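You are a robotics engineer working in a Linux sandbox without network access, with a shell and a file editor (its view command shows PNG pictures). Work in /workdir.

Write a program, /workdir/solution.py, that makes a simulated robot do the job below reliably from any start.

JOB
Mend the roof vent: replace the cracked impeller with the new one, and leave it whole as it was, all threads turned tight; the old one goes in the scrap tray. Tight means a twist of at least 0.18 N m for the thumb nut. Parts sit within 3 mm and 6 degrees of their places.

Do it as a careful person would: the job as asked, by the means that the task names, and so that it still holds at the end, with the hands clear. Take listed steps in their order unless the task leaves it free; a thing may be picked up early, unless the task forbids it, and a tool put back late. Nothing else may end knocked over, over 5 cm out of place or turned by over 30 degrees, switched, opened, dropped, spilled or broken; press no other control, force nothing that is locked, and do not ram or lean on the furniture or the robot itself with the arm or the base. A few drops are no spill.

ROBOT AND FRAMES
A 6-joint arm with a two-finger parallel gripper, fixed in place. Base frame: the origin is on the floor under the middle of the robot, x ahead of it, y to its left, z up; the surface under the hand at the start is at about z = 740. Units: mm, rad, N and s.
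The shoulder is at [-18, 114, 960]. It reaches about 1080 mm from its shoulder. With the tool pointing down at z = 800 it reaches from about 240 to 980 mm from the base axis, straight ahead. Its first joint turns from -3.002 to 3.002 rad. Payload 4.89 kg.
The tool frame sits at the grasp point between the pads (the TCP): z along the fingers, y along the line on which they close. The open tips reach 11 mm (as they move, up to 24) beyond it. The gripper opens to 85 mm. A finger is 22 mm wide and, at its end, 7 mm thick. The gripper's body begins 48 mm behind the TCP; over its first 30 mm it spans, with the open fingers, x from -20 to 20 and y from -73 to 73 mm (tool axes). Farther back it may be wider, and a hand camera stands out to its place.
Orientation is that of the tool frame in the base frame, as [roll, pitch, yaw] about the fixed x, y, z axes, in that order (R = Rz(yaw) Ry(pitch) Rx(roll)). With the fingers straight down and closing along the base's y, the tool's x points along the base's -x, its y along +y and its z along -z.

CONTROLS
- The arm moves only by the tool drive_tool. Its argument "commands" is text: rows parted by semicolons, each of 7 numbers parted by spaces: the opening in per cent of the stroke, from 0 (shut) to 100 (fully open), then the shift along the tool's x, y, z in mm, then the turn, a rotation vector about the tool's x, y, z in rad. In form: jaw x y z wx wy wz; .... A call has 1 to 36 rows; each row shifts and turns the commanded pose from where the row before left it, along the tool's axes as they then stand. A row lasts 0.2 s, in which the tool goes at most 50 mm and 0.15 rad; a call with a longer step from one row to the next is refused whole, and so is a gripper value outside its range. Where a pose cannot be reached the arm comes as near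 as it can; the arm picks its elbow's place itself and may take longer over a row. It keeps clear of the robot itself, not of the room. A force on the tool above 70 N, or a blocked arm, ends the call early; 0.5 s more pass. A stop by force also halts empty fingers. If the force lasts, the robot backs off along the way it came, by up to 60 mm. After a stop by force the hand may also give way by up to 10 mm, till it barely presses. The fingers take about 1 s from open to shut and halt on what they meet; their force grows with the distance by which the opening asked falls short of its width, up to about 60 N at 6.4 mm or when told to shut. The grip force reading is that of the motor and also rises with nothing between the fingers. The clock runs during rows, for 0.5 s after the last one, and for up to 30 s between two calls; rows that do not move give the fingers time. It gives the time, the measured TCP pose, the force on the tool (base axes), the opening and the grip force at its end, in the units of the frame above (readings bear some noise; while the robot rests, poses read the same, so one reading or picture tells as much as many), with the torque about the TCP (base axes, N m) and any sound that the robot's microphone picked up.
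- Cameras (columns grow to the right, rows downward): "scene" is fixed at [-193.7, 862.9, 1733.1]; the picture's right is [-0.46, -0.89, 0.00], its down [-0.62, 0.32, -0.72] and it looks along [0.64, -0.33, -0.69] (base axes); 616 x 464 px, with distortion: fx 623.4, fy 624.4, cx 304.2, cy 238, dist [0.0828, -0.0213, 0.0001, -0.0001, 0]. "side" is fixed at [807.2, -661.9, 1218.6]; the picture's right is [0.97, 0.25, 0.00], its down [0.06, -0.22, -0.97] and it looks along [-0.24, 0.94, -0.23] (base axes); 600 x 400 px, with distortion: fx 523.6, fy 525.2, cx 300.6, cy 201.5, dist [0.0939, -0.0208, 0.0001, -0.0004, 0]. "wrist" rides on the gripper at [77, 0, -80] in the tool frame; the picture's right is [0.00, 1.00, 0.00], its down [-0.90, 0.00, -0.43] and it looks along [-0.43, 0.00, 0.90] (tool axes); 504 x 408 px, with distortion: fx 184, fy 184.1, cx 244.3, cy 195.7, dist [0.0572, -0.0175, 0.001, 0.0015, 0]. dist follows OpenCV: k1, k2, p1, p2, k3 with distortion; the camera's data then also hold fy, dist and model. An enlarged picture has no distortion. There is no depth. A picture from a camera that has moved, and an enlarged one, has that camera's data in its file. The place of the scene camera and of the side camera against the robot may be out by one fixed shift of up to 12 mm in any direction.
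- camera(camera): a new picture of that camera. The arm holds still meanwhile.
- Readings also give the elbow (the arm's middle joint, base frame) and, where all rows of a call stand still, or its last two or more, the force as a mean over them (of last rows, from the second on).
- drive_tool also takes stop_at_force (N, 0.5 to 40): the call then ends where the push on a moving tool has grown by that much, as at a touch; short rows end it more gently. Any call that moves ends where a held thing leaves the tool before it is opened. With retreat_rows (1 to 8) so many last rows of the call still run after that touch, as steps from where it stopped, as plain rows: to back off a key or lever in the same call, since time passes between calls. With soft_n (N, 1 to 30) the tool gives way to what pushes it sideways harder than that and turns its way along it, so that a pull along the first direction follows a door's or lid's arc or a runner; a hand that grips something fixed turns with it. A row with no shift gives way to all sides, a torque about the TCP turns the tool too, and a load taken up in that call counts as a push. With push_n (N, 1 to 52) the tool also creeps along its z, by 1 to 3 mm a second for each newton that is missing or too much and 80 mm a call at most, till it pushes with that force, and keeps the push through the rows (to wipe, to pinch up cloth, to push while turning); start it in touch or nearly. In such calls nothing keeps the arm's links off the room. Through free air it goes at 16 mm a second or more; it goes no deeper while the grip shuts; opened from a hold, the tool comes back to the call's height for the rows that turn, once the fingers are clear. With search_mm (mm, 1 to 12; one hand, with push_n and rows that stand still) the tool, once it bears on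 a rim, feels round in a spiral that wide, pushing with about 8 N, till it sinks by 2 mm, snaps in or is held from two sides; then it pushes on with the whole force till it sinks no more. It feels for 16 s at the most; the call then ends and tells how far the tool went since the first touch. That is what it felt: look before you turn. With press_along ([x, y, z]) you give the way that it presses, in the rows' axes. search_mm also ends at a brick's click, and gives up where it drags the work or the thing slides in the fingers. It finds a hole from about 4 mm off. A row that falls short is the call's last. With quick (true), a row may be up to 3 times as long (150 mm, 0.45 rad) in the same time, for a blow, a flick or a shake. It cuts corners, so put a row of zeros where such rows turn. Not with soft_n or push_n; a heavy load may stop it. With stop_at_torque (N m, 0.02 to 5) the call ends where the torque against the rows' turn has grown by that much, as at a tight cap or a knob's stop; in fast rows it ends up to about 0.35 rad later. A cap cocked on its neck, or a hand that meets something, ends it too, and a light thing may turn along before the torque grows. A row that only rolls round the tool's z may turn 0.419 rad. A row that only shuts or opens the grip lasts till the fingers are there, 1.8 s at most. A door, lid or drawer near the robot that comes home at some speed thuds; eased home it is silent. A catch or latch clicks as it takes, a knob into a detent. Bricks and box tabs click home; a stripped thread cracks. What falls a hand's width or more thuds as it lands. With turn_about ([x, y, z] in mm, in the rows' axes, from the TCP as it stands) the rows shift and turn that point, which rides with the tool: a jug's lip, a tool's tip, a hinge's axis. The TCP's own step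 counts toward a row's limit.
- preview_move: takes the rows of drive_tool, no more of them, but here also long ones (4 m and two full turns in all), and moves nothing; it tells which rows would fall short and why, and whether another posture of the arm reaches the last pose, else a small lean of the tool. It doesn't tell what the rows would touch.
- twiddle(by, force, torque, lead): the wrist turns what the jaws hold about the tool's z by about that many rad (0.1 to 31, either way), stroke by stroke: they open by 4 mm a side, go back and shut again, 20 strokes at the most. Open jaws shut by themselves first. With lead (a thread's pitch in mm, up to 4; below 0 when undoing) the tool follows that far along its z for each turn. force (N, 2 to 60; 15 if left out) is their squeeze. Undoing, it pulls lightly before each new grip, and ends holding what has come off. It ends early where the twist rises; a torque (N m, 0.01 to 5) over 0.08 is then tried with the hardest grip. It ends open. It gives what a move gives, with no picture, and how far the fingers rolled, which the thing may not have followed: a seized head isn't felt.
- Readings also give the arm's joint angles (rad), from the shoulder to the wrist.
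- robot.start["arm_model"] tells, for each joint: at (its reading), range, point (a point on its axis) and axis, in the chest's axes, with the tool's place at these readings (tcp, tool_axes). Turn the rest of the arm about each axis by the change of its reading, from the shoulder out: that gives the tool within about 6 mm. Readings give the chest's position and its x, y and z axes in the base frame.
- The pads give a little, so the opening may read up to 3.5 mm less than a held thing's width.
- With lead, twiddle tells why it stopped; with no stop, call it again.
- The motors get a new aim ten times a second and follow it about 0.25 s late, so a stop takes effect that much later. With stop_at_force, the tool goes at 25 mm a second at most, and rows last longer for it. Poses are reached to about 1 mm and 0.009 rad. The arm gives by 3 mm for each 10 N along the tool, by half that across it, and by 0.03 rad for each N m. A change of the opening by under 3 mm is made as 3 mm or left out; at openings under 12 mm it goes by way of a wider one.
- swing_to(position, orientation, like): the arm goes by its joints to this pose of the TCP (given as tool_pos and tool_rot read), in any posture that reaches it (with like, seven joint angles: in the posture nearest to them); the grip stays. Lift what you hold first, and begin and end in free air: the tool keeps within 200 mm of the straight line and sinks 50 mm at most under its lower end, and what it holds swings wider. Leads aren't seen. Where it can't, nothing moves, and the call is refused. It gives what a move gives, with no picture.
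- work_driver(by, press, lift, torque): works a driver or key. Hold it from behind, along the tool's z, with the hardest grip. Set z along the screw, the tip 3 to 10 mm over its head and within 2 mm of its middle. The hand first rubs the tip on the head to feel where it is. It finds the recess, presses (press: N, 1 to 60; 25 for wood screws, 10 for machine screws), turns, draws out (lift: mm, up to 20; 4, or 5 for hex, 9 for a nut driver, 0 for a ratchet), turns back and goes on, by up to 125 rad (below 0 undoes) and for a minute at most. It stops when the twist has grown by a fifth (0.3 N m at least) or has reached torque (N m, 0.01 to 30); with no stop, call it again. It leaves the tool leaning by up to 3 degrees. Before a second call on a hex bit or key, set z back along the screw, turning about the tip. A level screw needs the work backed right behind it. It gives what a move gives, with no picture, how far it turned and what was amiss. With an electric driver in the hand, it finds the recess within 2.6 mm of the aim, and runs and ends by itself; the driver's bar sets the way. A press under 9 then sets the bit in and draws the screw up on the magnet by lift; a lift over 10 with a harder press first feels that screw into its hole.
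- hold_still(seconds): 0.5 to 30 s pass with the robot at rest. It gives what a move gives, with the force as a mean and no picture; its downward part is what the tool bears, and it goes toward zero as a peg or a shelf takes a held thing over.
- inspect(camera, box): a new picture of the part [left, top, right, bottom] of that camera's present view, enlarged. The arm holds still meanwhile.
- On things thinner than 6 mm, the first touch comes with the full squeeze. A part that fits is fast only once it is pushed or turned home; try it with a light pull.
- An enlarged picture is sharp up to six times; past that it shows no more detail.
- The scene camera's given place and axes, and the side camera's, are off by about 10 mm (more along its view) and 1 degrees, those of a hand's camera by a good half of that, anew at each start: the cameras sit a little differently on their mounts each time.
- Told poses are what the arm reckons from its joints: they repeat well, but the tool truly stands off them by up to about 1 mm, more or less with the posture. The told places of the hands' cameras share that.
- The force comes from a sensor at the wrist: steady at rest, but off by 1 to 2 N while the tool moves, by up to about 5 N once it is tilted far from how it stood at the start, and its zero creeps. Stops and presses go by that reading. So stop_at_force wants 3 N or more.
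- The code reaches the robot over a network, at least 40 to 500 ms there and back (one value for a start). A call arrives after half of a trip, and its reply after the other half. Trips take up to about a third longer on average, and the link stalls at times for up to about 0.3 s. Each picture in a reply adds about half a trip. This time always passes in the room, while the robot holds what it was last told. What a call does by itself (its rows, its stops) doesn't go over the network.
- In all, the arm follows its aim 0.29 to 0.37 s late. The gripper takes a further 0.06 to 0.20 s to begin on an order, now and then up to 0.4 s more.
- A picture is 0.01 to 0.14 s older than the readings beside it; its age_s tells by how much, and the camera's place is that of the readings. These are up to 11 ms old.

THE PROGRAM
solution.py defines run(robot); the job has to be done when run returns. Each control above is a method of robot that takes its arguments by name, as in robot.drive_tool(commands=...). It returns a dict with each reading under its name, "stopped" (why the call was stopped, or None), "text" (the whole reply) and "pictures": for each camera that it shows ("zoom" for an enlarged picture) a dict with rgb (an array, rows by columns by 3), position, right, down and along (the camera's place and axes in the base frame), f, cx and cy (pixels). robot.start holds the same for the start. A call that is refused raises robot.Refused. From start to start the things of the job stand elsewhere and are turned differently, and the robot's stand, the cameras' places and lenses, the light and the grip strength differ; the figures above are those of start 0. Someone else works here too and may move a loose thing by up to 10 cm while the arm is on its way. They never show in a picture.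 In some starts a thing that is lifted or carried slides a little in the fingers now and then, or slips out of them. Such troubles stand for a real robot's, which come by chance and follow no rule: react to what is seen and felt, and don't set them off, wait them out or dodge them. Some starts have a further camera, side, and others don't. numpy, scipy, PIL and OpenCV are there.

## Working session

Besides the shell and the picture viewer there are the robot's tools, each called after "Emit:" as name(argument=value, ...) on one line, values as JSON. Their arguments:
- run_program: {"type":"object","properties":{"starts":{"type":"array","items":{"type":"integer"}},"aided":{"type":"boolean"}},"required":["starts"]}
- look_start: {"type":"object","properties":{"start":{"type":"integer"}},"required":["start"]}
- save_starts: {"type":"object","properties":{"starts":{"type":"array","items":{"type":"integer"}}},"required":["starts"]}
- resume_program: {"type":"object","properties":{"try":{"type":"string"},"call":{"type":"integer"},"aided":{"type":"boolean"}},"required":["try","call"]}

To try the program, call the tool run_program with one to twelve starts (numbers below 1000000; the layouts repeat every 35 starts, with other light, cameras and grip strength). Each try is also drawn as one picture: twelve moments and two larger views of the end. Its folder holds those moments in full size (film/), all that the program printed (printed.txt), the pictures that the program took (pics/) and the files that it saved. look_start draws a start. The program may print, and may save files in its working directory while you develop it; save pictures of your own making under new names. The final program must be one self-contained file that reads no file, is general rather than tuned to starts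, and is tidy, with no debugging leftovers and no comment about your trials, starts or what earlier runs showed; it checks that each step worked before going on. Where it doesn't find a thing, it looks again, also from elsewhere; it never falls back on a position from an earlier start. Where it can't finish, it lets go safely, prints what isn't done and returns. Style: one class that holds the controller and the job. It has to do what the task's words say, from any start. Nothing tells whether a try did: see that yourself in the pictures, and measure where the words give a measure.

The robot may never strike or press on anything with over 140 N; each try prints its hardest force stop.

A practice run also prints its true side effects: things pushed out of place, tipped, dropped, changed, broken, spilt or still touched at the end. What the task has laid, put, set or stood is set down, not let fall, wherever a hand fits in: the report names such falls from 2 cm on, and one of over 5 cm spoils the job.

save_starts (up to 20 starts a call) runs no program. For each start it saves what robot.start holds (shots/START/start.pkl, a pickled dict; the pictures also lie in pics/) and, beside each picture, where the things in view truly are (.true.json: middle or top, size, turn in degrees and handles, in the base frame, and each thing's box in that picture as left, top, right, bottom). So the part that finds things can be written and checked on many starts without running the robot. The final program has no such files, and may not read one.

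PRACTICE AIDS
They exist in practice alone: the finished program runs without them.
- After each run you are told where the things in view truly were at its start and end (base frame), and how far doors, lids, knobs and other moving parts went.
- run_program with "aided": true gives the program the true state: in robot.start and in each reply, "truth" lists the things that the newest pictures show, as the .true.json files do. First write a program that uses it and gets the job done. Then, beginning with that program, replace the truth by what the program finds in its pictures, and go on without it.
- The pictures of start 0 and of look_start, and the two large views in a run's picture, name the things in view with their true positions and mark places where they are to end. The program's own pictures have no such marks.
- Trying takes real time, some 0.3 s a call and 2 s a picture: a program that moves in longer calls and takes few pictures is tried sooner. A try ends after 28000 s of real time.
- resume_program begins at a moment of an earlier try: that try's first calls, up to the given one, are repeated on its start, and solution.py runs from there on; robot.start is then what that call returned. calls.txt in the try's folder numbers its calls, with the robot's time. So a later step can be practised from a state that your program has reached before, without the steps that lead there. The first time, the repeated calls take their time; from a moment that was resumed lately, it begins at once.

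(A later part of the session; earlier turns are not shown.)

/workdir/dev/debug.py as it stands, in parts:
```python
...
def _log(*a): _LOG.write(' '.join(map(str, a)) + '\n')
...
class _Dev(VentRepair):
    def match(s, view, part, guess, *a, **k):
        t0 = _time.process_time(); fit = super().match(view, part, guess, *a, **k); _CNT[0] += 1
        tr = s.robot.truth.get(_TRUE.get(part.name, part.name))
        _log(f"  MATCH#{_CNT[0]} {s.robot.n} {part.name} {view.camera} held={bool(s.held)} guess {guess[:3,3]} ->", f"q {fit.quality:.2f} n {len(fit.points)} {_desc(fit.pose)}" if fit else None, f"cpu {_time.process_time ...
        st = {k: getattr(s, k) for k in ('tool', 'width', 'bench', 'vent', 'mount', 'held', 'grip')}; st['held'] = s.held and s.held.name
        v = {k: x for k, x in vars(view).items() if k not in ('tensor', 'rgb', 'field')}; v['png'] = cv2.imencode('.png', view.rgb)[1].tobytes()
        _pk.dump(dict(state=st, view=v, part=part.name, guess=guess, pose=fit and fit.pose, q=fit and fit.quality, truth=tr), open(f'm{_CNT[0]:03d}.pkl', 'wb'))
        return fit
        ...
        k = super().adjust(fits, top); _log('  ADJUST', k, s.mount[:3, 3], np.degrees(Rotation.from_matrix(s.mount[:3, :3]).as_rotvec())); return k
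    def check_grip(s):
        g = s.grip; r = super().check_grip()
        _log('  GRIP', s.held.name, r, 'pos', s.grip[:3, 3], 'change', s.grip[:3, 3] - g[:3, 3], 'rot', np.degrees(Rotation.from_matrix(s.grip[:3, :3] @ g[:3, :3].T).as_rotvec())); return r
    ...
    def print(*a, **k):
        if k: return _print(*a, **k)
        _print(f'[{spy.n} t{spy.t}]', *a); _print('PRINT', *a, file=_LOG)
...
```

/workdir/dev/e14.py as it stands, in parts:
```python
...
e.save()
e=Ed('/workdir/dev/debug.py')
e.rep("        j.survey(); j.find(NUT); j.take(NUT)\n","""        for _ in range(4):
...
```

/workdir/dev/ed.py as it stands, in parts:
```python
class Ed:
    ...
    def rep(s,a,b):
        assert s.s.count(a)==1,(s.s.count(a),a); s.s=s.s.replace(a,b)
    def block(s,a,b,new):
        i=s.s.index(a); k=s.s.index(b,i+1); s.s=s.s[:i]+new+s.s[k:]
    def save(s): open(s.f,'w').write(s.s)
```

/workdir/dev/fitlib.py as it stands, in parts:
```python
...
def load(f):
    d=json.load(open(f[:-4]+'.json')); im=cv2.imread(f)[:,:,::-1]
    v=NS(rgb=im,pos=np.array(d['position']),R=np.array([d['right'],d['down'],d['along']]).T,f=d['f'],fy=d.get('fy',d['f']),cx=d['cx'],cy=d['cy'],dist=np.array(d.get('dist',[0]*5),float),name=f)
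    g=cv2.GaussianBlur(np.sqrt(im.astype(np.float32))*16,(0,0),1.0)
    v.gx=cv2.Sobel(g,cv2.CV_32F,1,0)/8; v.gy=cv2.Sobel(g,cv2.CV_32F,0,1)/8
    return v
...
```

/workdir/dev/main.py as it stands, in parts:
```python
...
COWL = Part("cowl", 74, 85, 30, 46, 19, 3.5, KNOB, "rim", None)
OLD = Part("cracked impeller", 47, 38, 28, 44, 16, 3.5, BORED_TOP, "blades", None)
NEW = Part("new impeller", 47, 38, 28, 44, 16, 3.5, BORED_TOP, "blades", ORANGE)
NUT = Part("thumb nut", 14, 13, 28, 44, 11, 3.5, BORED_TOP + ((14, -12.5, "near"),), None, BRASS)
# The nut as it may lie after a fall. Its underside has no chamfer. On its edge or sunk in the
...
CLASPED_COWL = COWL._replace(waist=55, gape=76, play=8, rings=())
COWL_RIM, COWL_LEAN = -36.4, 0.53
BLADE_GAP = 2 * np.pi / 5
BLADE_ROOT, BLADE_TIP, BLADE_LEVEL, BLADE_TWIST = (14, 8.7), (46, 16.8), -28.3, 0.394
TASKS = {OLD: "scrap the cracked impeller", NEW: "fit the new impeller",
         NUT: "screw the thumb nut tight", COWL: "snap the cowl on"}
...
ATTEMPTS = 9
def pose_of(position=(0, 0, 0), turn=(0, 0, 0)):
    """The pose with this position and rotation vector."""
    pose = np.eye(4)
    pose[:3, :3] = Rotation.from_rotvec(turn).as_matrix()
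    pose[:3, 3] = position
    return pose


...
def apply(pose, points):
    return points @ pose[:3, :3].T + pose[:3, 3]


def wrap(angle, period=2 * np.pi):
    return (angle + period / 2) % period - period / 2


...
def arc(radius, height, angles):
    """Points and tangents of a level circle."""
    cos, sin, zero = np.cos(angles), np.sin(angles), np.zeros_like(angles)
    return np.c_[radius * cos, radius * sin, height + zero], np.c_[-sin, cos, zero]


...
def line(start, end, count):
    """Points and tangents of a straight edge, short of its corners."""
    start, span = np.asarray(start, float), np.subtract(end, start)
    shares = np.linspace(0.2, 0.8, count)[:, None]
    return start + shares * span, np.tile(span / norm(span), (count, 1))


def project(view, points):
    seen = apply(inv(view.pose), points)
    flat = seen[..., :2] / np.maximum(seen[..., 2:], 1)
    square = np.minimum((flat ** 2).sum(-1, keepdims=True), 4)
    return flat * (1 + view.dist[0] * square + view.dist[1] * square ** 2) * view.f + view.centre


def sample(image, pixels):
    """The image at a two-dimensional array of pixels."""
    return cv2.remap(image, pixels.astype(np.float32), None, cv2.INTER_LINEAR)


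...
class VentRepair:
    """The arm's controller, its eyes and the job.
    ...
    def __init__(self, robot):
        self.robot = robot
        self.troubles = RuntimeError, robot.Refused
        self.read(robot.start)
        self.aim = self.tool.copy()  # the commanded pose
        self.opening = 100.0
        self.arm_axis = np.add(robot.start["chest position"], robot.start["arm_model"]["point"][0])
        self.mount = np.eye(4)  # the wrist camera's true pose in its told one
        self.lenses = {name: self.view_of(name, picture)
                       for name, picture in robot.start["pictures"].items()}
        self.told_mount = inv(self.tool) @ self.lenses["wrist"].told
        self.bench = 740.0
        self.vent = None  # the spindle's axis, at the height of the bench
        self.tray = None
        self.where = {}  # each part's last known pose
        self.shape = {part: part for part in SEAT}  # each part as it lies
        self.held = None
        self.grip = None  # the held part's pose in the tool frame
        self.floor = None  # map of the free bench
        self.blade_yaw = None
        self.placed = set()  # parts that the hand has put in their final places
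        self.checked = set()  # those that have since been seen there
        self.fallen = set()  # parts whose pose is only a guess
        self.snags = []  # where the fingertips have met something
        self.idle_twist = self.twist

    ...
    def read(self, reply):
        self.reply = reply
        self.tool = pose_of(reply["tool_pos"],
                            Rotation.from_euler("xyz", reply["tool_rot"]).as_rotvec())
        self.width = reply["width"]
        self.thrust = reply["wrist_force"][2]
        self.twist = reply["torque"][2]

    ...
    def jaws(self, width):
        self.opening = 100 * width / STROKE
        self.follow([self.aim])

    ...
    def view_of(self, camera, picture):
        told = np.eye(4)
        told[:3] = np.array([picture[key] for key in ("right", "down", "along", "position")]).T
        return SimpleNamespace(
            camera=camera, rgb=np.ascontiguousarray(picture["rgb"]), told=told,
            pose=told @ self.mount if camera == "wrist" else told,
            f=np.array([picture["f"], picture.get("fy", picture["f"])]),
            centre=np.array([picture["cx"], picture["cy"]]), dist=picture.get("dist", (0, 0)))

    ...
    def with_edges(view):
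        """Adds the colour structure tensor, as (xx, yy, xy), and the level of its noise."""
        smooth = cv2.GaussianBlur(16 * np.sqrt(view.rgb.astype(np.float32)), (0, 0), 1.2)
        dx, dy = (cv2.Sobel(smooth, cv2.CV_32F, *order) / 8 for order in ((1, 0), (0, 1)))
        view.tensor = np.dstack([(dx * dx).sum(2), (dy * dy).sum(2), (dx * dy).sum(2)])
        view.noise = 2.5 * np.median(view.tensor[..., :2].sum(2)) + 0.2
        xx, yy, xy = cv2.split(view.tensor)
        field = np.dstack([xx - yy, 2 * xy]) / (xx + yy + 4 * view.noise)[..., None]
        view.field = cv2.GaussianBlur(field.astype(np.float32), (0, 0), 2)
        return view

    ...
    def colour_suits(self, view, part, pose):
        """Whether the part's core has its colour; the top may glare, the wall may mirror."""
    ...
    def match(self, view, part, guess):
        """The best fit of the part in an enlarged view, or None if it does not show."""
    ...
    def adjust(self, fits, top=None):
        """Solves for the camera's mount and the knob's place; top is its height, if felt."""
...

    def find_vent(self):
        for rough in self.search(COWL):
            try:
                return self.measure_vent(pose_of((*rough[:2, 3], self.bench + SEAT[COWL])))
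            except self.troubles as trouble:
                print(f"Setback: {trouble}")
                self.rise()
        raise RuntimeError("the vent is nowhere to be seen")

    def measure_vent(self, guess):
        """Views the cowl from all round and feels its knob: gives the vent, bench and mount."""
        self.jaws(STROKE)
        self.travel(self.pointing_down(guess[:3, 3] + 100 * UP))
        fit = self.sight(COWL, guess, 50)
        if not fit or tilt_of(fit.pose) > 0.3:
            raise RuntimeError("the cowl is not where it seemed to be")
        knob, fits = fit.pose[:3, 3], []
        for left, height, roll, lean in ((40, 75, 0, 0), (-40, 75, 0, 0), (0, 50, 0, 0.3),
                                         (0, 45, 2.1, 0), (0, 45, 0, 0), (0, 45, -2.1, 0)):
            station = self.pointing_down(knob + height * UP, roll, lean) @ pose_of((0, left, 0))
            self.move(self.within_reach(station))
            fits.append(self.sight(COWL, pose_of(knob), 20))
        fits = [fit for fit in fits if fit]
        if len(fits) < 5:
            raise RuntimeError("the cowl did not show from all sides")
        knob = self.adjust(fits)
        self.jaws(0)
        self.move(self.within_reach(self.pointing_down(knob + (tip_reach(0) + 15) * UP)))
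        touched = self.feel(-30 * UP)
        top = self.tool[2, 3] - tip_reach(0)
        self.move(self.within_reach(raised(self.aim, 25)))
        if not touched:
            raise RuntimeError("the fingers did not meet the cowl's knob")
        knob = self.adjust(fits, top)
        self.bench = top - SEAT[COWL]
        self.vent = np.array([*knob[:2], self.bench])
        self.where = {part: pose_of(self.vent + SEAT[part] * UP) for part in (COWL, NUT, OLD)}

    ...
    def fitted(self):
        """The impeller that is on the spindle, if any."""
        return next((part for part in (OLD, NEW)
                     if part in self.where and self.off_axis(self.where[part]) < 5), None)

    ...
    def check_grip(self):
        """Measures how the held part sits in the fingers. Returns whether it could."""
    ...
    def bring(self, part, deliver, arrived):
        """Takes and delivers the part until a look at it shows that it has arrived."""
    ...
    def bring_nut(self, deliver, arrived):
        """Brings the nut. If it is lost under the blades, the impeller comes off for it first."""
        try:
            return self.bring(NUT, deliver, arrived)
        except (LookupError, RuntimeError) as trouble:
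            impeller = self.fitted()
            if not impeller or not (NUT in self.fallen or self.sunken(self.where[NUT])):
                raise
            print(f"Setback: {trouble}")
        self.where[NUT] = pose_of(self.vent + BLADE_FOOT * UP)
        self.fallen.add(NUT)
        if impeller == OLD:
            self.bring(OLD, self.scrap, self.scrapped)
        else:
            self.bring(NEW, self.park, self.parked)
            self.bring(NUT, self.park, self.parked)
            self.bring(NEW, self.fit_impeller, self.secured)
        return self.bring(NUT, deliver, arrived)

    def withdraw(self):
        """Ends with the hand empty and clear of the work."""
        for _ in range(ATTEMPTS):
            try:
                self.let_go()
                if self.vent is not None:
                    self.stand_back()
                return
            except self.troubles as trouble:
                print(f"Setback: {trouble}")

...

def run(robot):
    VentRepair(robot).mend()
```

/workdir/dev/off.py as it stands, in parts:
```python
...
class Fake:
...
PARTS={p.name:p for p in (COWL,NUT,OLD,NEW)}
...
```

View /tmp/m1001.png

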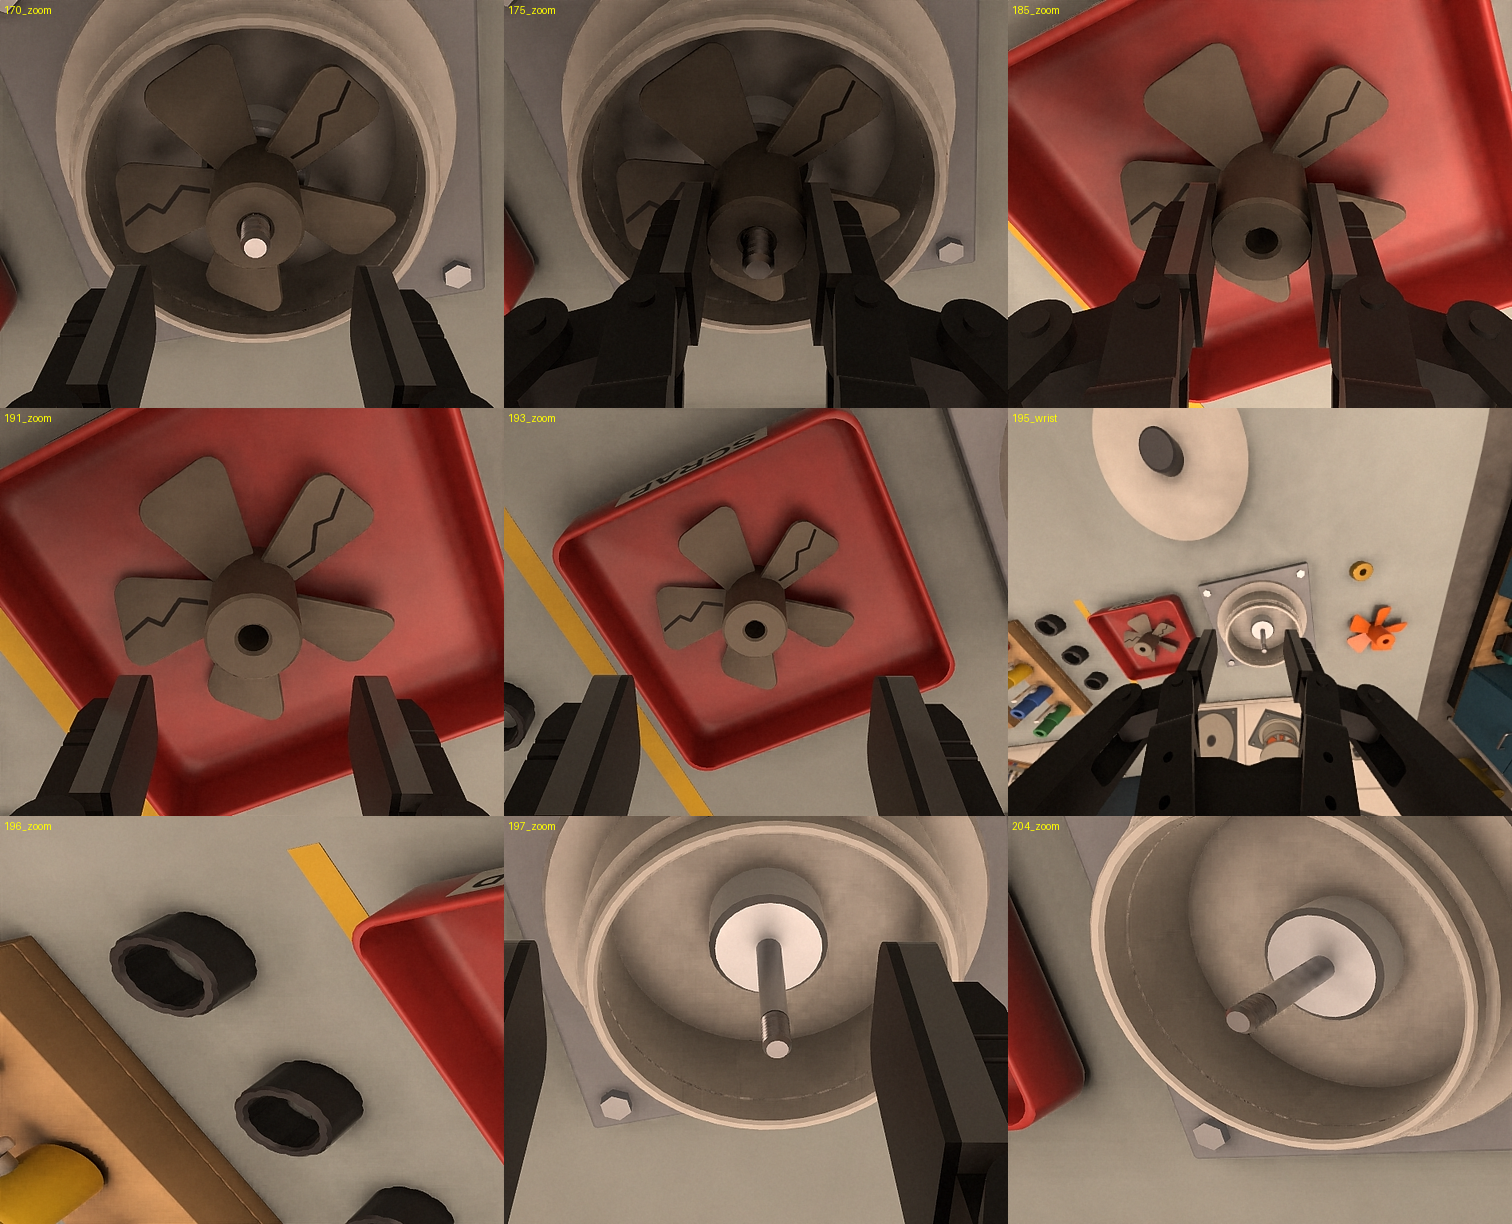

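```bash
cd /workdir && cat dev/off.py; cat dev/build.sh; cat dev/ed.py; ls runs | wc -l; ls runs/*/m*.pkl | wc -l; nproc
```

```text
import sys,pickle,json,glob,time; sys.path.insert(0,'/workdir/dev')
import main as M; from main import *; from mont import mont
np.set_printoptions(precision=2, suppress=True, linewidth=200)
class Fake:
    Refused=KeyError
    def __init__(s,n): s.start=pickle.load(open(f'/workdir/shots/{n}/start.pkl','rb'))
def pic(f):
    d=json.load(open(f[:-4]+'.json')); d['rgb']=cv2.imread(f)[:,:,::-1]; return d
PARTS={p.name:p for p in (COWL,NUT,OLD,NEW)}
def loadm(f):
    d=pickle.load(open(f,'rb')); j=VentRepair(Fake(0)); vars(j).update(d['state']); j.held=PARTS.get(j.held)
    v=SimpleNamespace(**d['view']); v.rgb=cv2.imdecode(np.frombuffer(v.png,np.uint8),1); return j,j.with_edges(v),PARTS[d['part']],d
def draw(j,v,part,pose,txt=''):
    im=v.rgb[:,:,::-1].copy()
    if pose is not None:
        _,px,n=j.outline(v,part,pose); ok=np.isfinite(j.snap(v,px,n,1.5))
        for p,o in zip(px,ok): cv2.circle(im,tuple(np.round(p*16).astype(int)),14,(0,255,0) if o else (255,0,255),-1,cv2.LINE_AA,4)
    cv2.putText(im,txt,(4,14),0,0.45,(0,255,255),1); return im
def desc(p): return f"{p[:3,3]} tilt {np.degrees(tilt_of(p)):.1f} yaw {np.degrees(yaw_of(p)):.1f}"
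cd /workdir; python3 - "$1" <<'EOP'
import sys,ast
s=open('dev/main.py').read()+open('dev/debug.py').read().replace('#OPTS',sys.argv[1]); ast.parse(s); open('solution.py','w').write(s)
EOP
class Ed:
    def __init__(s,f='/workdir/dev/main.py'): s.f=f; s.s=open(f).read()
    def rep(s,a,b):
        assert s.s.count(a)==1,(s.s.count(a),a); s.s=s.s.replace(a,b)
    def block(s,a,b,new):
        i=s.s.index(a); k=s.s.index(b,i+1); s.s=s.s[:i]+new+s.s[k:]
    def save(s): open(s.f,'w').write(s.s)
248
10518
2
```

```bash
cd /workdir && cat > /tmp/c1.py <<'E'
import sys, json; sys.path.insert(0,'dev')
from main import *
from PIL import Image
job=VentRepair.__new__(VentRepair); job.mount=np.eye(4); job.bench=740.; job.width=44; job.held=None
for n in ('170','191','193'):
    j=json.load(open(f'runs/050_start1001/pics/{n}_zoom.json')); j['rgb']=np.array(Image.open(f'runs/050_start1001/pics/{n}_zoom.png').convert('RGB'))
    v=job.with_edges(job.view_of('wrist',j)); job.in_sight=lambda view,p: np.ones(len(p),bool)
    guess=pose_of((762,396,782)) if n!='170' else pose_of((633,541,814))
    cs=VentRepair.colour_suits
    job.colour_suits=lambda *a: True
    fit=job.match(v,OLD,guess)
    print(n, fit.quality, fit.pose[:3,3], 'colour ok', cs(job,v,OLD,fit.pose))
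    x,y,_=apply(inv(fit.pose),v.pose[:3,3])
    for r,h,s in ((9,0,3),(14,-5,.7)):
        p=arc(r,h,np.arctan2(y,x)+np.linspace(-s,s,12))[0]
        c=sample(v.rgb,project(v,apply(fit.pose,p))[None]); hsv=cv2.cvtColor(c.astype(np.float32)/255,cv2.COLOR_RGB2HSV)[0]
        print(np.round(hsv.T,2))
E
python /tmp/c1.py
```

```text
170 0.7939914163090128 [632.38761714 538.01892045 813.86202026] colour ok True
[[22.86 27.27 30.91 30.   28.12 28.   27.1  28.12 29.09 28.24 30.97 24.88]
 [ 0.19  0.36  0.39  0.36  0.38  0.35  0.36  0.36  0.36  0.37  0.34  0.19]
 [ 0.85  0.36  0.33  0.33  0.33  0.33  0.33  0.35  0.36  0.36  0.36  0.84]]
[[34.74 25.26 27.   27.   31.43 28.42 31.58 30.   30.   30.   27.27 30.  ]
 [ 0.45  0.45  0.47  0.48  0.5   0.46  0.47  0.47  0.46  0.48  0.48  0.43]
 [ 0.16  0.16  0.17  0.16  0.16  0.16  0.16  0.15  0.15  0.16  0.18  0.18]]
191 0.9008620689655172 [761.02314859 394.2646898  780.74340088] colour ok False
[[27.14 27.8  27.8  28.5  25.95 26.84 25.95 24.62 26.84 25.5  27.   27.8 ]
 [ 0.37  0.37  0.36  0.38  0.37  0.37  0.36  0.36  0.36  0.37  0.35  0.36]
 [ 0.45  0.43  0.44  0.41  0.4   0.4   0.41  0.42  0.42  0.42  0.44  0.45]]
[[21.82 21.29 22.   20.69 24.83 20.69 20.69 19.29 19.29 20.   22.   22.76]
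 [ 0.53  0.52  0.5   0.53  0.52  0.54  0.52  0.51  0.54  0.51  0.56  0.54]
 [ 0.24  0.24  0.24  0.22  0.22  0.21  0.22  0.22  0.2   0.21  0.21  0.21]]
193 0.7838983050847458 [761.14977911 393.44761808 780.12359443] colour ok False
[[27.27 27.39 26.67 28.   28.   28.64 27.27 25.91 26.67 26.51 28.64 29.33]
 [ 0.35  0.36  0.35  0.36  0.37  0.36  0.36  0.36  0.37  0.34  0.35  0.36]
 [ 0.49  0.5   0.5   0.49  0.48  0.48  0.48  0.48  0.48  0.49  0.49  0.49]]
[[22.76 19.29 20.69 20.   23.57 23.08 20.   19.29 18.62 22.76 22.22 20.  ]
 [ 0.55  0.55  0.56  0.53  0.55  0.55  0.54  0.57  0.56  0.58  0.55  0.53]
 [ 0.21  0.2   0.2   0.2   0.2   0.18  0.2   0.19  0.2   0.2   0.19  0.2 ]]
```

```bash
cd /workdir && cat > dev/cast1.py <<'E'
import sys,os; sys.path.insert(0,'/workdir/dev')
from off import *
rows=[]
for run in sorted(glob.glob('runs/*')):
    for f in sorted(glob.glob(run+'/m*.pkl')):
        d=pickle.load(open(f,'rb'))
        if d['pose'] is None or d['q'] is None or d['q']<0.65 or d['view']['camera']!='wrist': continue
        v=SimpleNamespace(**d['view']); v.rgb=cv2.imdecode(np.frombuffer(v.png,np.uint8),1)
        pose=d['pose']; part=PARTS[d['part']]
        x,y,_=apply(inv(pose),v.pose[:3,3])
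        def col(r,h,s,n=12): 
            p=arc(r,h,np.arctan2(y,x)+np.linspace(-s,s,n))[0]; return sample(v.rgb,project(v,apply(pose,p))[None])[0]
        rows.append(dict(run=run,f=os.path.basename(f),part=part.name,held=d['state']['held'],top=col(9,0,3),wall=col(14,-5,.7),
            hat=col(55,-31,1.2,24) if part==COWL else None,pose=pose,bench=d['state']['bench'],vent=d['state']['vent']))
pickle.dump(rows,open('/tmp/cast.pkl','wb')); print(len(rows))
E
time python dev/cast1.py
```

```text
5849
real	0m36.162s
user	0m20.659s
sys	0m2.804s
```

```bash
cd /workdir && cat > dev/cast2.py <<'E'
import sys,os; sys.path.insert(0,'/workdir/dev')
from off import *
import matplotlib; matplotlib.use('Agg'); import matplotlib.pyplot as plt
rows=pickle.load(open('/tmp/cast.pkl','rb'))
hat={}
for r in rows:
    if r['part']=='cowl' and r['vent'] is None: hat.setdefault(r['run'],[]).append(np.median(r['hat'],0))
H={k:np.median(v,0) for k,v in hat.items()}
A=np.array(list(H.values())); ch=A/A[:,1:2]
print(len(A),'hat rgb',np.percentile(A,[0,5,50,95,100],axis=0)); print('chroma',np.percentile(ch,[0,5,50,95,100],axis=0))
print('within-run spread',np.percentile([np.ptp(np.array(v)/np.array(v)[:,1:2],axis=0) for v in hat.values()],[50,95,100],axis=0))
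ref=np.median(ch,0)
def hsv(c): 
    h=cv2.cvtColor((np.clip(c,0,255)[None]/255).astype(np.float32),cv2.COLOR_RGB2HSV)[0]; h[:,0]=wrap(h[:,0],360); return np.median(h,0)
fig,ax=plt.subplots(2,2,figsize=(16,11))
C={'cowl':'k','cracked impeller':'g','new impeller':'r','thumb nut':'y'}
for i,bal in enumerate((0,1)):
    for k,w in enumerate(('top','wall')):
        for p,c in C.items():
            X=np.array([hsv(r[w]*(ref/(H[r['run']]/H[r['run']][1]) if bal else 1)) for r in rows if r['part']==p and r['run'] in H])
            ax[i,k].scatter(X[:,0],X[:,1],s=4,c=c); print(bal,w,p,np.percentile(X,[0.5,5,50,95,99.5],axis=0).T.tolist().__repr__()[:0],np.round(np.percentile(X,[0.5,5,50,95,99.5],axis=0).T,2).tolist())
        ax[i,k].set_xlim(-40,90); ax[i,k].set_title(f'{w} balanced={bal}'); ax[i,k].grid()
plt.tight_layout(); plt.savefig('/tmp/cast.png',dpi=90)
E
python dev/cast2.py
```

```text
Traceback (most recent call last):
  File "/workdir/dev/cast2.py", line 3, in <module>
    import matplotlib; matplotlib.use('Agg'); import matplotlib.pyplot as plt
    ^^^^^^^^^^^^^^^^^
ModuleNotFoundError: No module named 'matplotlib'
```

```bash
cd /workdir && python - <<'E'
s=open('dev/cast2.py').read()
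s=s.replace("import matplotlib; matplotlib.use('Agg'); import matplotlib.pyplot as plt\n","")
s=s[:s.index("fig,ax")]+'''
C={'cowl':(0,0,0),'cracked impeller':(0,150,0),'new impeller':(0,0,255),'thumb nut':(0,190,220)}
im=np.full((1000,1400,3),255,np.uint8)
for i,bal in enumerate((0,1)):
    for k,w in enumerate(('top','wall')):
        def P(h,s): return (int(k*700+20+(np.clip(h,-40,90)+40)*5),int(i*500+480-s*450))
        for h in range(-40,91,10): cv2.line(im,P(h,0),P(h,1),(220,220,220)); cv2.putText(im,str(h),P(h,-0.03),0,0.4,(0,0,0))
        for s in range(11): cv2.line(im,P(-40,s/10),P(90,s/10),(220,220,220)); cv2.putText(im,str(s/10),P(-40,s/10),0,0.4,(0,0,0))
        cv2.putText(im,f'{w} balanced={bal}',P(50,1.01),0,0.6,(0,0,0))
        for p,c in C.items():
            X=np.array([hsv(r[w]*(ref/(H[r['run']]/H[r['run']][1]) if bal else 1)) for r in rows if r['part']==p and r['run'] in H]).astype(float)
            for x in X: cv2.circle(im,P(x[0],x[1]),1,c,-1)
            print(bal,w,p,np.round(np.percentile(X,[0.5,5,50,95,99.5],axis=0).T,2).tolist())
cv2.imwrite('/tmp/cast.png',im)
'''
open('dev/cast2.py','w').write(s)
E
python dev/cast2.py
```

```text
199 hat rgb [[127.5  124.   110.5 ]
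 [139.9  137.45 126.45]
 [164.5  159.   147.  ]
 [213.1  204.2  185.65]
 [242.   220.5  204.  ]]
chroma [[0.93 1.   0.85]
 [0.98 1.   0.87]
 [1.04 1.   0.92]
 [1.1  1.   0.97]
 [1.15 1.   0.99]]
within-run spread [[0.01 0.   0.01]
 [0.02 0.   0.02]
 [0.03 0.   0.03]]
0 top cowl [[-163.93, -147.86, 28.64, 90.0, 174.0], [0.01, 0.02, 0.06, 0.16, 0.21], [0.11, 0.15, 0.27, 0.4, 0.71]]
0 top cracked impeller [[24.86, 28.83, 36.0, 47.33, 60.0], [0.08, 0.12, 0.21, 0.3, 0.34], [0.13, 0.15, 0.32, 0.49, 0.57]]
0 top new impeller [[14.39, 15.31, 17.14, 21.27, 22.91], [0.49, 0.54, 0.62, 0.8, 0.83], [0.23, 0.27, 0.63, 0.93, 1.0]]
0 top thumb nut [[35.49, 37.6, 41.37, 55.69, 60.0], [0.23, 0.42, 0.67, 0.73, 0.82], [0.23, 0.51, 0.87, 1.0, 1.0]]
0 wall cowl [[-152.14, 0.0, 40.0, 120.0, 180.0], [0.02, 0.03, 0.09, 0.2, 0.27], [0.07, 0.09, 0.16, 0.25, 0.76]]
0 wall cracked impeller [[19.68, 22.11, 32.0, 43.33, 52.73], [0.17, 0.23, 0.35, 0.45, 0.5], [0.1, 0.12, 0.18, 0.26, 0.31]]
0 wall new impeller [[16.42, 17.32, 18.72, 20.07, 20.81], [0.8, 0.85, 0.9, 0.94, 0.95], [0.24, 0.28, 0.37, 0.59, 0.77]]
0 wall thumb nut [[21.33, 23.67, 40.0, 44.7, 50.12], [0.17, 0.56, 0.67, 0.86, 0.9], [0.16, 0.19, 0.26, 0.4, 0.54]]
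1 top cowl [[-21.72, 11.91, 31.31, 45.7, 78.38], [0.01, 0.03, 0.05, 0.09, 0.12], [0.11, 0.15, 0.27, 0.39, 0.72]]
1 top cracked impeller [[32.21, 33.93, 36.3, 38.89, 40.42], [0.18, 0.19, 0.21, 0.23, 0.25], [0.13, 0.16, 0.32, 0.48, 0.57]]
1 top new impeller [[15.24, 15.98, 17.1, 21.12, 23.38], [0.49, 0.54, 0.61, 0.8, 0.83], [0.23, 0.27, 0.63, 0.92, 1.0]]
1 top thumb nut [[37.3, 38.83, 41.1, 59.39, 68.73], [0.19, 0.4, 0.67, 0.71, 0.83], [0.23, 0.51, 0.87, 1.0, 1.0]]
1 wall cowl [[23.79, 30.38, 40.17, 53.93, 68.98], [0.04, 0.06, 0.09, 0.14, 0.17], [0.08, 0.09, 0.16, 0.25, 0.75]]
1 wall cracked impeller [[21.92, 23.29, 34.63, 39.85, 42.07], [0.25, 0.27, 0.35, 0.41, 0.43], [0.1, 0.12, 0.18, 0.26, 0.31]]
1 wall new impeller [[16.96, 17.69, 18.84, 19.92, 20.65], [0.8, 0.85, 0.9, 0.93, 0.95], [0.24, 0.27, 0.37, 0.58, 0.75]]
1 wall thumb nut [[21.92, 23.41, 41.01, 43.14, 44.02], [0.13, 0.58, 0.66, 0.86, 0.9], [0.16, 0.19, 0.26, 0.4, 0.52]]
```

View /tmp/cast.png

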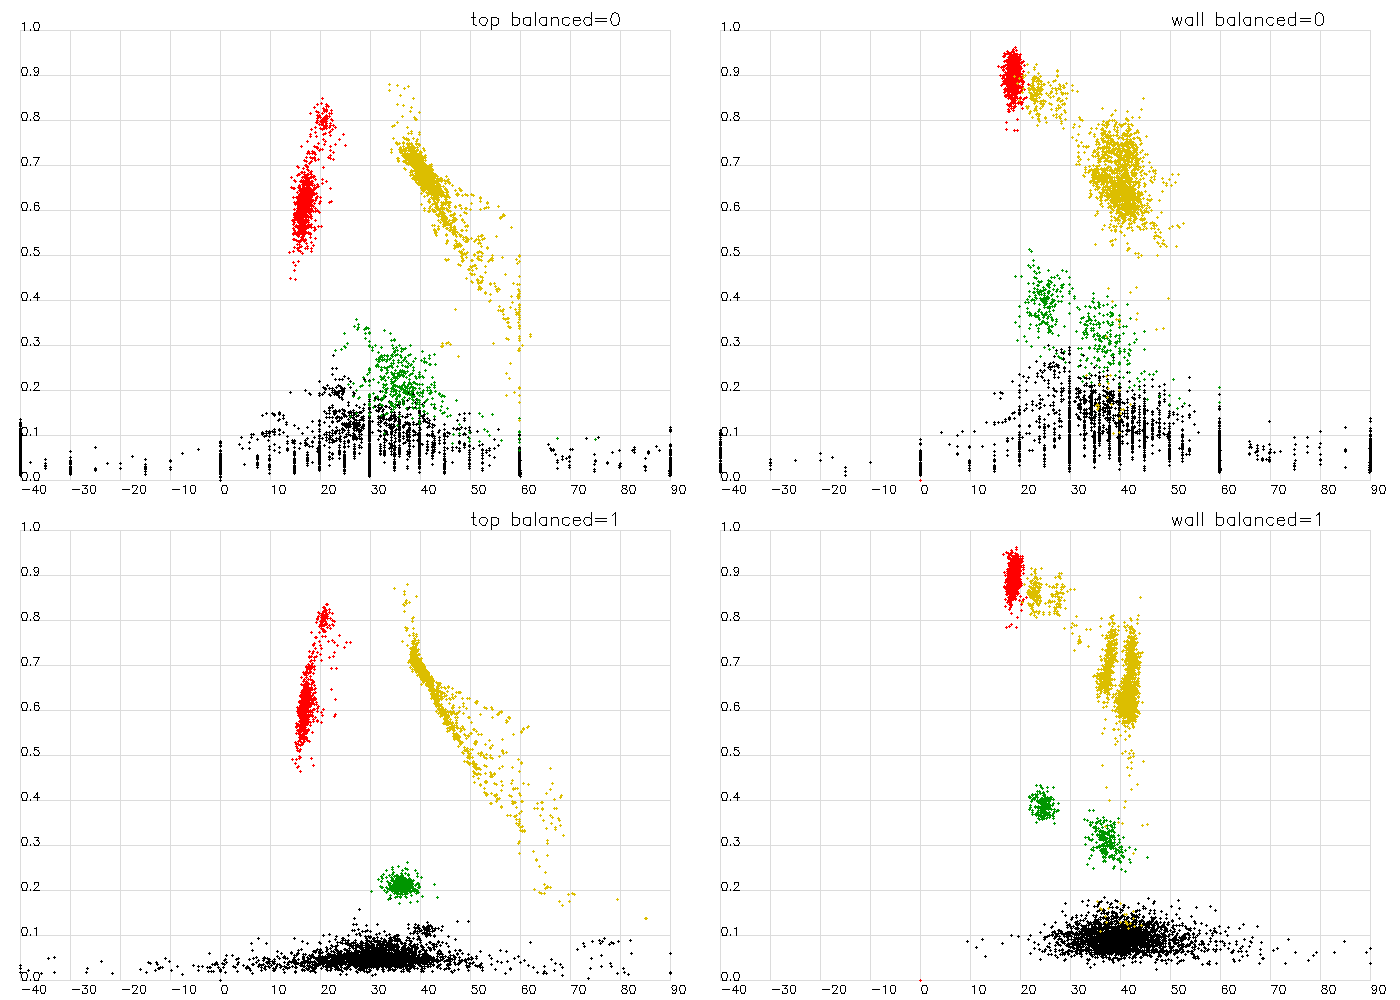

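```bash
cd /workdir && cat > dev/e15.py <<'E'
import sys; sys.path.insert(0,'/workdir/dev')
from ed import Ed
e=Ed()
e.rep('''COWL_RIM, COWL_LEAN = -36.4, 0.53
''','''COWL_RIM, COWL_LEAN = -36.4, 0.53
CREAM = np.array([1.04, 1, 0.92])  # the shares of red, green and blue in the cowl's hat
''')
e.rep('''        self.mount = np.eye(4)  # the wrist camera's true pose in its told one
''','''        self.mount = np.eye(4)  # the wrist camera's true pose in its told one
        self.gains = np.ones(3)  # these take out its colour cast
''')
e.rep('''        return SimpleNamespace(
            camera=camera, rgb=np.ascontiguousarray(picture["rgb"]), told=told,
            pose=told @ self.mount if camera == "wrist" else told,
''','''        mount, gains = (self.mount, self.gains) if camera == "wrist" else (np.eye(4), 1)
        raw = np.ascontiguousarray(picture["rgb"])
        return SimpleNamespace(
            camera=camera, told=told, pose=told @ mount,
            raw=raw, rgb=np.minimum(raw * gains, 255).astype(np.uint8),
''')
e.rep("np.sqrt(view.rgb.astype(np.float32))","np.sqrt(view.raw.astype(np.float32))")
e.rep('''    def find_vent(self):
''','''    def balance(self, fits):
        """Sets the wrist camera's colour gains from the near side of the cowl's hat."""
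        colours = []
        for fit in fits:
            x, y, _ = apply(inv(fit.pose), fit.view.pose[:3, 3])
            hat = arc(55, COWL_RIM + 5, np.arctan2(y, x) + np.linspace(-1.2, 1.2, 24))[0]
            colours.append(sample(fit.view.raw, project(fit.view, apply(fit.pose, hat))[None])[0])
        gains = CREAM / np.median(np.vstack(colours), axis=0)
        self.gains = gains / gains.min()

    def find_vent(self):
''')
e.rep('''        knob = self.adjust(fits)
        self.jaws(0)
''','''        self.balance(fits)
        knob = self.adjust(fits)
        self.jaws(0)
''')
e.rep('''"""Views the cowl from all round and feels its knob: gives the vent, bench and mount."""''',
      '''"""Views the cowl from all round and feels its knob. This also sets up the wrist camera."""''')
e.block('''    def withdraw(self):''','''        for _ in range(ATTEMPTS):''','''    def clear_spindle(self):
        """Scraps the cracked impeller. The repair goes on if that is lost once it is off."""
        try:
            self.bring(OLD, self.scrap, self.scrapped)
        except LookupError as trouble:
            if self.fitted() == OLD:
                raise
            self.placed.discard(OLD)
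            print(f"Setback: {trouble}")

    def withdraw(self):
        """Ends with the hand empty and clear of the work."""
''')
e.rep('''            self.bring(OLD, self.scrap, self.scrapped)
        else:
''','''            self.clear_spindle()
        else:
''')
e.block('''            self.bring(OLD, self.scrap, self.scrapped)
            self.bring(NEW, self.fit_impeller, self.secured)
            self.bring_nut(self.screw_on''','''

def run(robot):''','''            self.clear_spindle()
            self.bring(NEW, self.fit_impeller, self.secured)
            self.bring_nut(self.screw_on, self.secured)
            self.bring(COWL, self.snap_on, self.secured)
        except (LookupError, *self.troubles) as trouble:
            print(f"Gave up: {trouble}.")
        self.withdraw()
        left = [task for part, task in TASKS.items() if part not in self.placed & self.checked]
        print(f"Not done: {', '.join(left)}." if left else "The vent is mended.")
''')
e.save()
s=open('/workdir/dev/debug.py').read()
s=s.replace("k not in ('tensor', 'rgb', 'field')}; v['png'] = cv2.imencode('.png', view.rgb)","k not in ('tensor', 'rgb', 'raw', 'field')}; v['gains'] = s.gains; v['png'] = cv2.imencode('.png', view.raw)")
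s=s.replace("    def check_grip(s):\n","    def balance(s, fits):\n        super().balance(fits); _log('  GAINS', s.gains)\n    def check_grip(s):\n",1)
open('/workdir/dev/debug.py','w').write(s)
s=open('/workdir/dev/off.py').read()
s=s.replace("v.rgb=cv2.imdecode(np.frombuffer(v.png,np.uint8),1); return","v.raw=cv2.imdecode(np.frombuffer(v.png,np.uint8),1); v.rgb=np.minimum(v.raw*(getattr(v,'gains',1.) if v.camera=='wrist' else 1.),255).astype(np.uint8); return")
open('/workdir/dev/off.py','w').write(s)
E
python dev/e15.py && diff dev/main_v9.py dev/main.py; awk 'length>100' dev/main.py; sed -n 80,200p dev/debug.py | cut -c1-220
```

```text
42a43
> CREAM = np.array([1.04, 1, 0.92])  # the shares of red, green and blue in the cowl's hat
187a189
>         self.gains = np.ones(3)  # these take out its colour cast
359a362,363
>         mount, gains = (self.mount, self.gains) if camera == "wrist" else (np.eye(4), 1)
>         raw = np.ascontiguousarray(picture["rgb"])
361,362c365,366
<             camera=camera, rgb=np.ascontiguousarray(picture["rgb"]), told=told,
<             pose=told @ self.mount if camera == "wrist" else told,
---
>             camera=camera, told=told, pose=told @ mount,
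>             raw=raw, rgb=np.minimum(raw * gains, 255).astype(np.uint8),
385c389
<         smooth = cv2.GaussianBlur(16 * np.sqrt(view.rgb.astype(np.float32)), (0, 0), 1.2)
---
>         smooth = cv2.GaussianBlur(16 * np.sqrt(view.raw.astype(np.float32)), (0, 0), 1.2)
938a943,952
>     def balance(self, fits):
>         """Sets the wrist camera's colour gains from the near side of the cowl's hat."""
>         colours = []
>         for fit in fits:
>             x, y, _ = apply(inv(fit.pose), fit.view.pose[:3, 3])
>             hat = arc(55, COWL_RIM + 5, np.arctan2(y, x) + np.linspace(-1.2, 1.2, 24))[0]
>             colours.append(sample(fit.view.raw, project(fit.view, apply(fit.pose, hat))[None])[0])
>         gains = CREAM / np.median(np.vstack(colours), axis=0)
>         self.gains = gains / gains.min()
> 
949c963
<         """Views the cowl from all round and feels its knob: gives the vent, bench and mount."""
---
>         """Views the cowl from all round and feels its knob. This also sets up the wrist camera."""
963a978
>         self.balance(fits)
1434c1449
<             self.bring(OLD, self.scrap, self.scrapped)
---
>             self.clear_spindle()
1440a1456,1465
>     def clear_spindle(self):
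>         """Scraps the cracked impeller. The repair goes on if that is lost once it is off."""
>         try:
>             self.bring(OLD, self.scrap, self.scrapped)
>         except LookupError as trouble:
>             if self.fitted() == OLD:
>                 raise
>             self.placed.discard(OLD)
>             print(f"Setback: {trouble}")
> 
1457c1482
<             self.bring(OLD, self.scrap, self.scrapped)
---
>             self.clear_spindle()
1461d1485
<             print("The vent is mended.")
1463,1464c1487
<             left = [task for part, task in TASKS.items() if part not in self.placed & self.checked]
<             print(f"Gave up: {trouble}. Not done: {', '.join(left)}.")
---
>             print(f"Gave up: {trouble}.")
1465a1489,1490
>         left = [task for part, task in TASKS.items() if part not in self.placed & self.checked]
>         print(f"Not done: {', '.join(left)}." if left else "The vent is mended.")
    spy.job = _Dev(spy)
    try: globals()[EXP](spy.job, spy) if EXP else spy.job.mend()
    except Exception as e: _log(_tb.format_exc()); _print('CRASH', repr(e)[:150], [f.name for f in _tb.extract_tb(e.__traceback__)][-3:])
    _log('TRUTH', spy.truth.get('leaflet'), spy.job.vent)
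def _truth(j, spy, name):
    for cam in ('wrist', 'scene'):
        tr = [t for t in spy.camera(camera=cam).get('truth', []) if t['name'] == _TRUE.get(name, name)]
        if tr: return tr[0]
def _drop(j, spy, rmax=125):
    part = j.held
    a = spy.rng.uniform(-1, 1); d = j.vent_frame()[:3, :3] @ np.array([-np.cos(a), np.sin(a), 0])
    h = j.travel_height() - j.tool[2, 3] + j.underside() - j.bench
    far, near = (j.holding_at(j.vent + r * d + h * UP, j.easy_yaw(j.vent)) for r in (170, 0))
    inbound = spy.rng.random() < 0.5
    if not STATIC: j.travel(far if inbound else near)
    else: j.rise()
    path = j.leg(j.aim, near) + [near] * 3 if inbound else [near] + j.leg(j.aim, far) + [far] * 2
    k = spy.rng.integers(0, 4) if inbound else spy.rng.integers(1, 3)
    if STATIC:
        r = spy.rng.uniform(*STATIC); j.move(j.holding_at(j.vent + r * d + h * UP, j.easy_yaw(j.vent))); path = [j.aim] * 3; k = 0
    poses = [j.aim] + path; rows = []
    for i, (b, c) in enumerate(zip(poses, poses[1:])):
        st = inv(b) @ c; rows.append(' '.join('%.4f' % v for v in [0 if i < k else (part.waist + 14) / .85, *st[:3, 3], *Rotation.from_matrix(st[:3, :3]).as_rotvec()]))
    j.read(spy.drive_tool(commands='; '.join(rows))); j.aim = j.tool.copy(); j.opening = (part.waist + 14) / .85
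    j.held = None; j.where[part] = j.landing(part, path[min(k + 1, len(path) - 1)] @ j.grip); j.fallen.add(part)
    spy.hold_still(seconds=2.0)
    j.travel(j.pointing_down(apply(j.vent_frame(), np.array([-60, 0, 200]))))
    t = _truth(j, spy, part.name)
    rel = t and np.array(t['centre']) - j.vent
    print('DROP', part.name, round(r) if STATIC else ('in' if inbound else 'out', k), '->', t and f"r {norm(rel[:2]):.0f} z {rel[2]:.0f} tilt {t['tilt']}")
    return t
def rescue(j, spy):
    j.find_vent(); j.bring(COWL, j.park, j.parked)
    if PHASE == 2:
        j.bring(NUT, j.park, j.parked); j.bring(OLD, j.scrap, j.scrapped); j.bring(NEW, j.fit_impeller, j.secured)
    global print
    loud = print
    def quiet(*a, **k): _log('PRINT', *a); j.story.append('[' + ' '.join(map(str, a))[13:34] + ']' if 'Setback' in str(a[0]) else '')
    for n in range(MAXDROP):
        print = quiet
        for _ in range(4):
            try: j.let_go(); j.survey(NUT); j.find(NUT); j.take(NUT); j.rise(); break
            except RuntimeError: pass
        print = loud
        try: t = _drop(j, spy)
        except RuntimeError: t = None; print('natural slip')
        j.story.clear(); print = quiet
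        if t and t['centre'][2] < 700: break
        try: j.bring_nut(j.park, j.parked); ok = True
        except (RuntimeError, LookupError) as e: ok = False; j.story.append(str(e)[10:])
        print = loud
        t = _truth(j, spy, 'thumb nut')
        print('   ', ok, ''.join(j.story)[:200], t and t['tilt'])
        if not ok: break
        if not j.fitted(): j.bring(NEW, j.fit_impeller, j.secured)
    j.withdraw()
def flip(j, spy):
    j.find_vent(); j.bring(COWL, j.park, j.parked); j.bring(NUT, j.park, j.parked)
    def tr():
        t = _truth(j, spy, 'thumb nut'); return t and (np.round(t['centre'] - j.vent).tolist(), t['tilt'])
    j.take(NUT); j.stand_on_edge(); j.rise(); print('edge', tr())
    j.find(NUT); j.take(NUT); j.topple(); j.rise(); print('toppled', tr()); j.story.clear()
    j.bring(NUT, j.park, j.parked); print(''.join(j.story), tr())
def profile(j, spy):
    cam = 'side' if 'side' in j.lenses else 'scene'
    eye = j.lenses[cam].pose[:3, 3]; p = j.tool[:3, 3].copy(); p[2] = 1000
    d = p - eye; yaw = np.arctan2(d[1], d[0])
    for n, (w, turn) in enumerate(((25, 0), (38, 0), (25, np.pi / 2))):
        j.jaws(w); j.move(pose_of(p, (yaw + turn) * UP) @ TOOL_DOWN)
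        v = j.zoom(cam, p + 20 * UP, 70); im = v.rgb[:, :, ::-1].copy()
        _pk.dump(dict(view={k: x for k, x in vars(v).items() if k not in ('tensor', 'field')}, tool=j.tool, width=j.width), open(f'p{n}.pkl', 'wb'))
def drops(j, spy):
    global print
    loud = print
    def quiet(*a, **k): _log('PRINT', *a); j.story.append('[' + ' '.join(map(str, a))[13:44] + ']' if 'Setback' in str(a[0]) else '')
    j.find_vent()
    steps = [(COWL, j.park, j.parked), (NUT, j.park, j.parked), (OLD, j.scrap, j.scrapped), (NEW, j.fit_impeller, j.secured), (NUT, j.screw_on, j.secured), (COWL, j.snap_on, j.secured)]
    for n, (part, deliver, arrived) in enumerate(steps):
        j.story.clear(); left = [n in STEPS]
        def sabotage():
            global print
            if left[0]:
                left[0] = False; print = loud
                try: _drop(j, spy)
                finally: print = quiet
                raise RuntimeError('the forced drop')
            deliver()
        print = quiet
        try: j.bring_nut(sabotage, arrived) if part == NUT else j.bring(part, sabotage, arrived); ok = True
        except (RuntimeError, LookupError) as e: ok = False; j.story.append(str(e))
        print = loud
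        if n in STEPS or not ok: print('   ', ok, ''.join(j.story)[:160])
        if not ok or n == max(STEPS): break
    j.withdraw()
def routes(j, spy):
    global print
    loud = print
    def quiet(*a, **k): _log('PRINT', *a)
    j.find_vent(); j.survey(NUT); out = []
    spot = j.clear_spots(COWL)[0]
    for n in range(MAXDROP):
        print = quiet
        try:
            j.let_go(); j.find(COWL); j.take(COWL); j.rise()
            d = (j.tray[:3, 3] if ROUTE == 'tray' else spot) - j.vent; d /= norm(d)
            prof = ((0, 95), (84, 95), (100, 68), (140, 68), (185, 25)) if ROUTE == 'hug' else ((0, 100), (230, 100)) if ROUTE == 'flat' else ((0, 95), (190, 95))
            P = [j.holding_at(j.vent + r * d + h * UP, 0) for r, h in prof]
            j.travel(P[0])
        except (RuntimeError, LookupError) as e: out.append(str(e)[:30]); break
        if ROUTE == 'hug':
            s = np.r_[0, np.cumsum(norm(np.diff(np.array(prof), axis=0), axis=1))]
            path = [j.holding_at(j.vent + np.interp(x, s, [p[0] for p in prof]) * d + np.interp(x, s, [p[1] for p in prof]) * UP, 0) for x in np.r_[np.arange(25, s[-1], 33), s[-1]]]
        else: path = j.leg(j.aim, P[-1])
        k = spy.rng.integers(*KS); path = (path + [path[-1]] * 3)[:k + 3]
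        poses = [j.aim] + path; rows = []
        for i, (b, c) in enumerate(zip(poses, poses[1:])):
            st = inv(b) @ c; rows.append(' '.join('%.4f' % v for v in [0 if i < k else 70, *st[:3, 3], *Rotation.from_matrix(st[:3, :3]).as_rotvec()]))
        j.read(spy.drive_tool(commands='; '.join(rows))); j.aim = j.tool.copy(); j.opening = 70
        j.held = None; j.fallen.add(COWL); spy.hold_still(seconds=3.0)
        j.move(raised(j.aim, 80)); t = _truth(j, spy, 'cowl'); rel = t and np.array(t['centre']) - j.vent
        out.append(f"k{k}:" + (f"r{norm(rel[:2]):.0f}/{t['tilt']}" if t and rel[2] > 0 else 'floor'))
```

```bash
cd /workdir && grep -c "def balance\|def clear_spindle" dev/main.py && cat > dev/cast3.py <<'E'
import sys,os; sys.path.insert(0,'/workdir/dev')
from off import *
from collections import Counter
def view(d,gains):
    v=SimpleNamespace(**d['view']); v.raw=cv2.imdecode(np.frombuffer(v.png,np.uint8),1)
    v.rgb=np.minimum(v.raw*gains,255).astype(np.uint8); return v
job=VentRepair(Fake(0)); C=Counter(); G=[]
for run in sorted(glob.glob('runs/*')):
    ds=[(f,pickle.load(open(f,'rb'))) for f in sorted(glob.glob(run+'/m*.pkl'))]
    ds=[(f,d) for f,d in ds if d['pose'] is not None and d['view']['camera']=='wrist']
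    cal=[SimpleNamespace(pose=d['pose'],view=view(d,1)) for f,d in ds if d['part']=='cowl' and d['state']['vent'] is None][-6:]
    if len(cal)<5: continue
    job.balance(cal); G.append(job.gains)
    for f,d in ds:
        if d['q']<0.65 or d['state']['vent'] is None: continue
        v0,v1=view(d,1),view(d,job.gains); part=PARTS[d['part']]
        for other in PARTS.values():
            C[part.name,other.name,job.colour_suits(v0,other,d['pose']),job.colour_suits(v1,other,d['pose'])]+=1
        if job.colour_suits(v0,part,d['pose']) and not job.colour_suits(v1,part,d['pose']): print('lost',f,part.name,d['q'],job.gains)
print(np.percentile(G,[0,50,100],axis=0))
for k in sorted(C): print(k,C[k])
E
python dev/cast3.py
```

```text
2
lost runs/031_start138/m102.pkl thumb nut 0.6774193548387096 [1.   1.03 1.04]
[[1.   1.   1.  ]
 [1.01 1.02 1.  ]
 [1.17 1.11 1.18]]
('cowl', 'cowl', np.True_, np.True_) 1183
('cowl', 'cracked impeller', np.True_, np.True_) 1183
('cowl', 'new impeller', np.False_, np.False_) 1183
('cowl', 'thumb nut', np.False_, np.False_) 1183
('cracked impeller', 'cowl', np.True_, np.True_) 441
('cracked impeller', 'cracked impeller', np.True_, np.True_) 441
('cracked impeller', 'new impeller', np.False_, np.False_) 441
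('cracked impeller', 'thumb nut', np.False_, np.False_) 441
('new impeller', 'cowl', np.False_, np.False_) 898
('new impeller', 'cracked impeller', np.False_, np.False_) 898
('new impeller', 'new impeller', np.True_, np.True_) 898
('new impeller', 'thumb nut', np.False_, np.False_) 898
('thumb nut', 'cowl', np.False_, np.False_) 1918
('thumb nut', 'cowl', np.False_, np.True_) 1
('thumb nut', 'cowl', np.True_, np.False_) 1
('thumb nut', 'cowl', np.True_, np.True_) 2
('thumb nut', 'cracked impeller', np.False_, np.False_) 1920
('thumb nut', 'cracked impeller', np.True_, np.True_) 2
('thumb nut', 'new impeller', np.False_, np.False_) 1719
('thumb nut', 'new impeller', np.False_, np.True_) 4
('thumb nut', 'new impeller', np.True_, np.False_) 1
('thumb nut', 'new impeller', np.True_, np.True_) 198
('thumb nut', 'thumb nut', np.True_, np.False_) 1
('thumb nut', 'thumb nut', np.True_, np.True_) 1921
```

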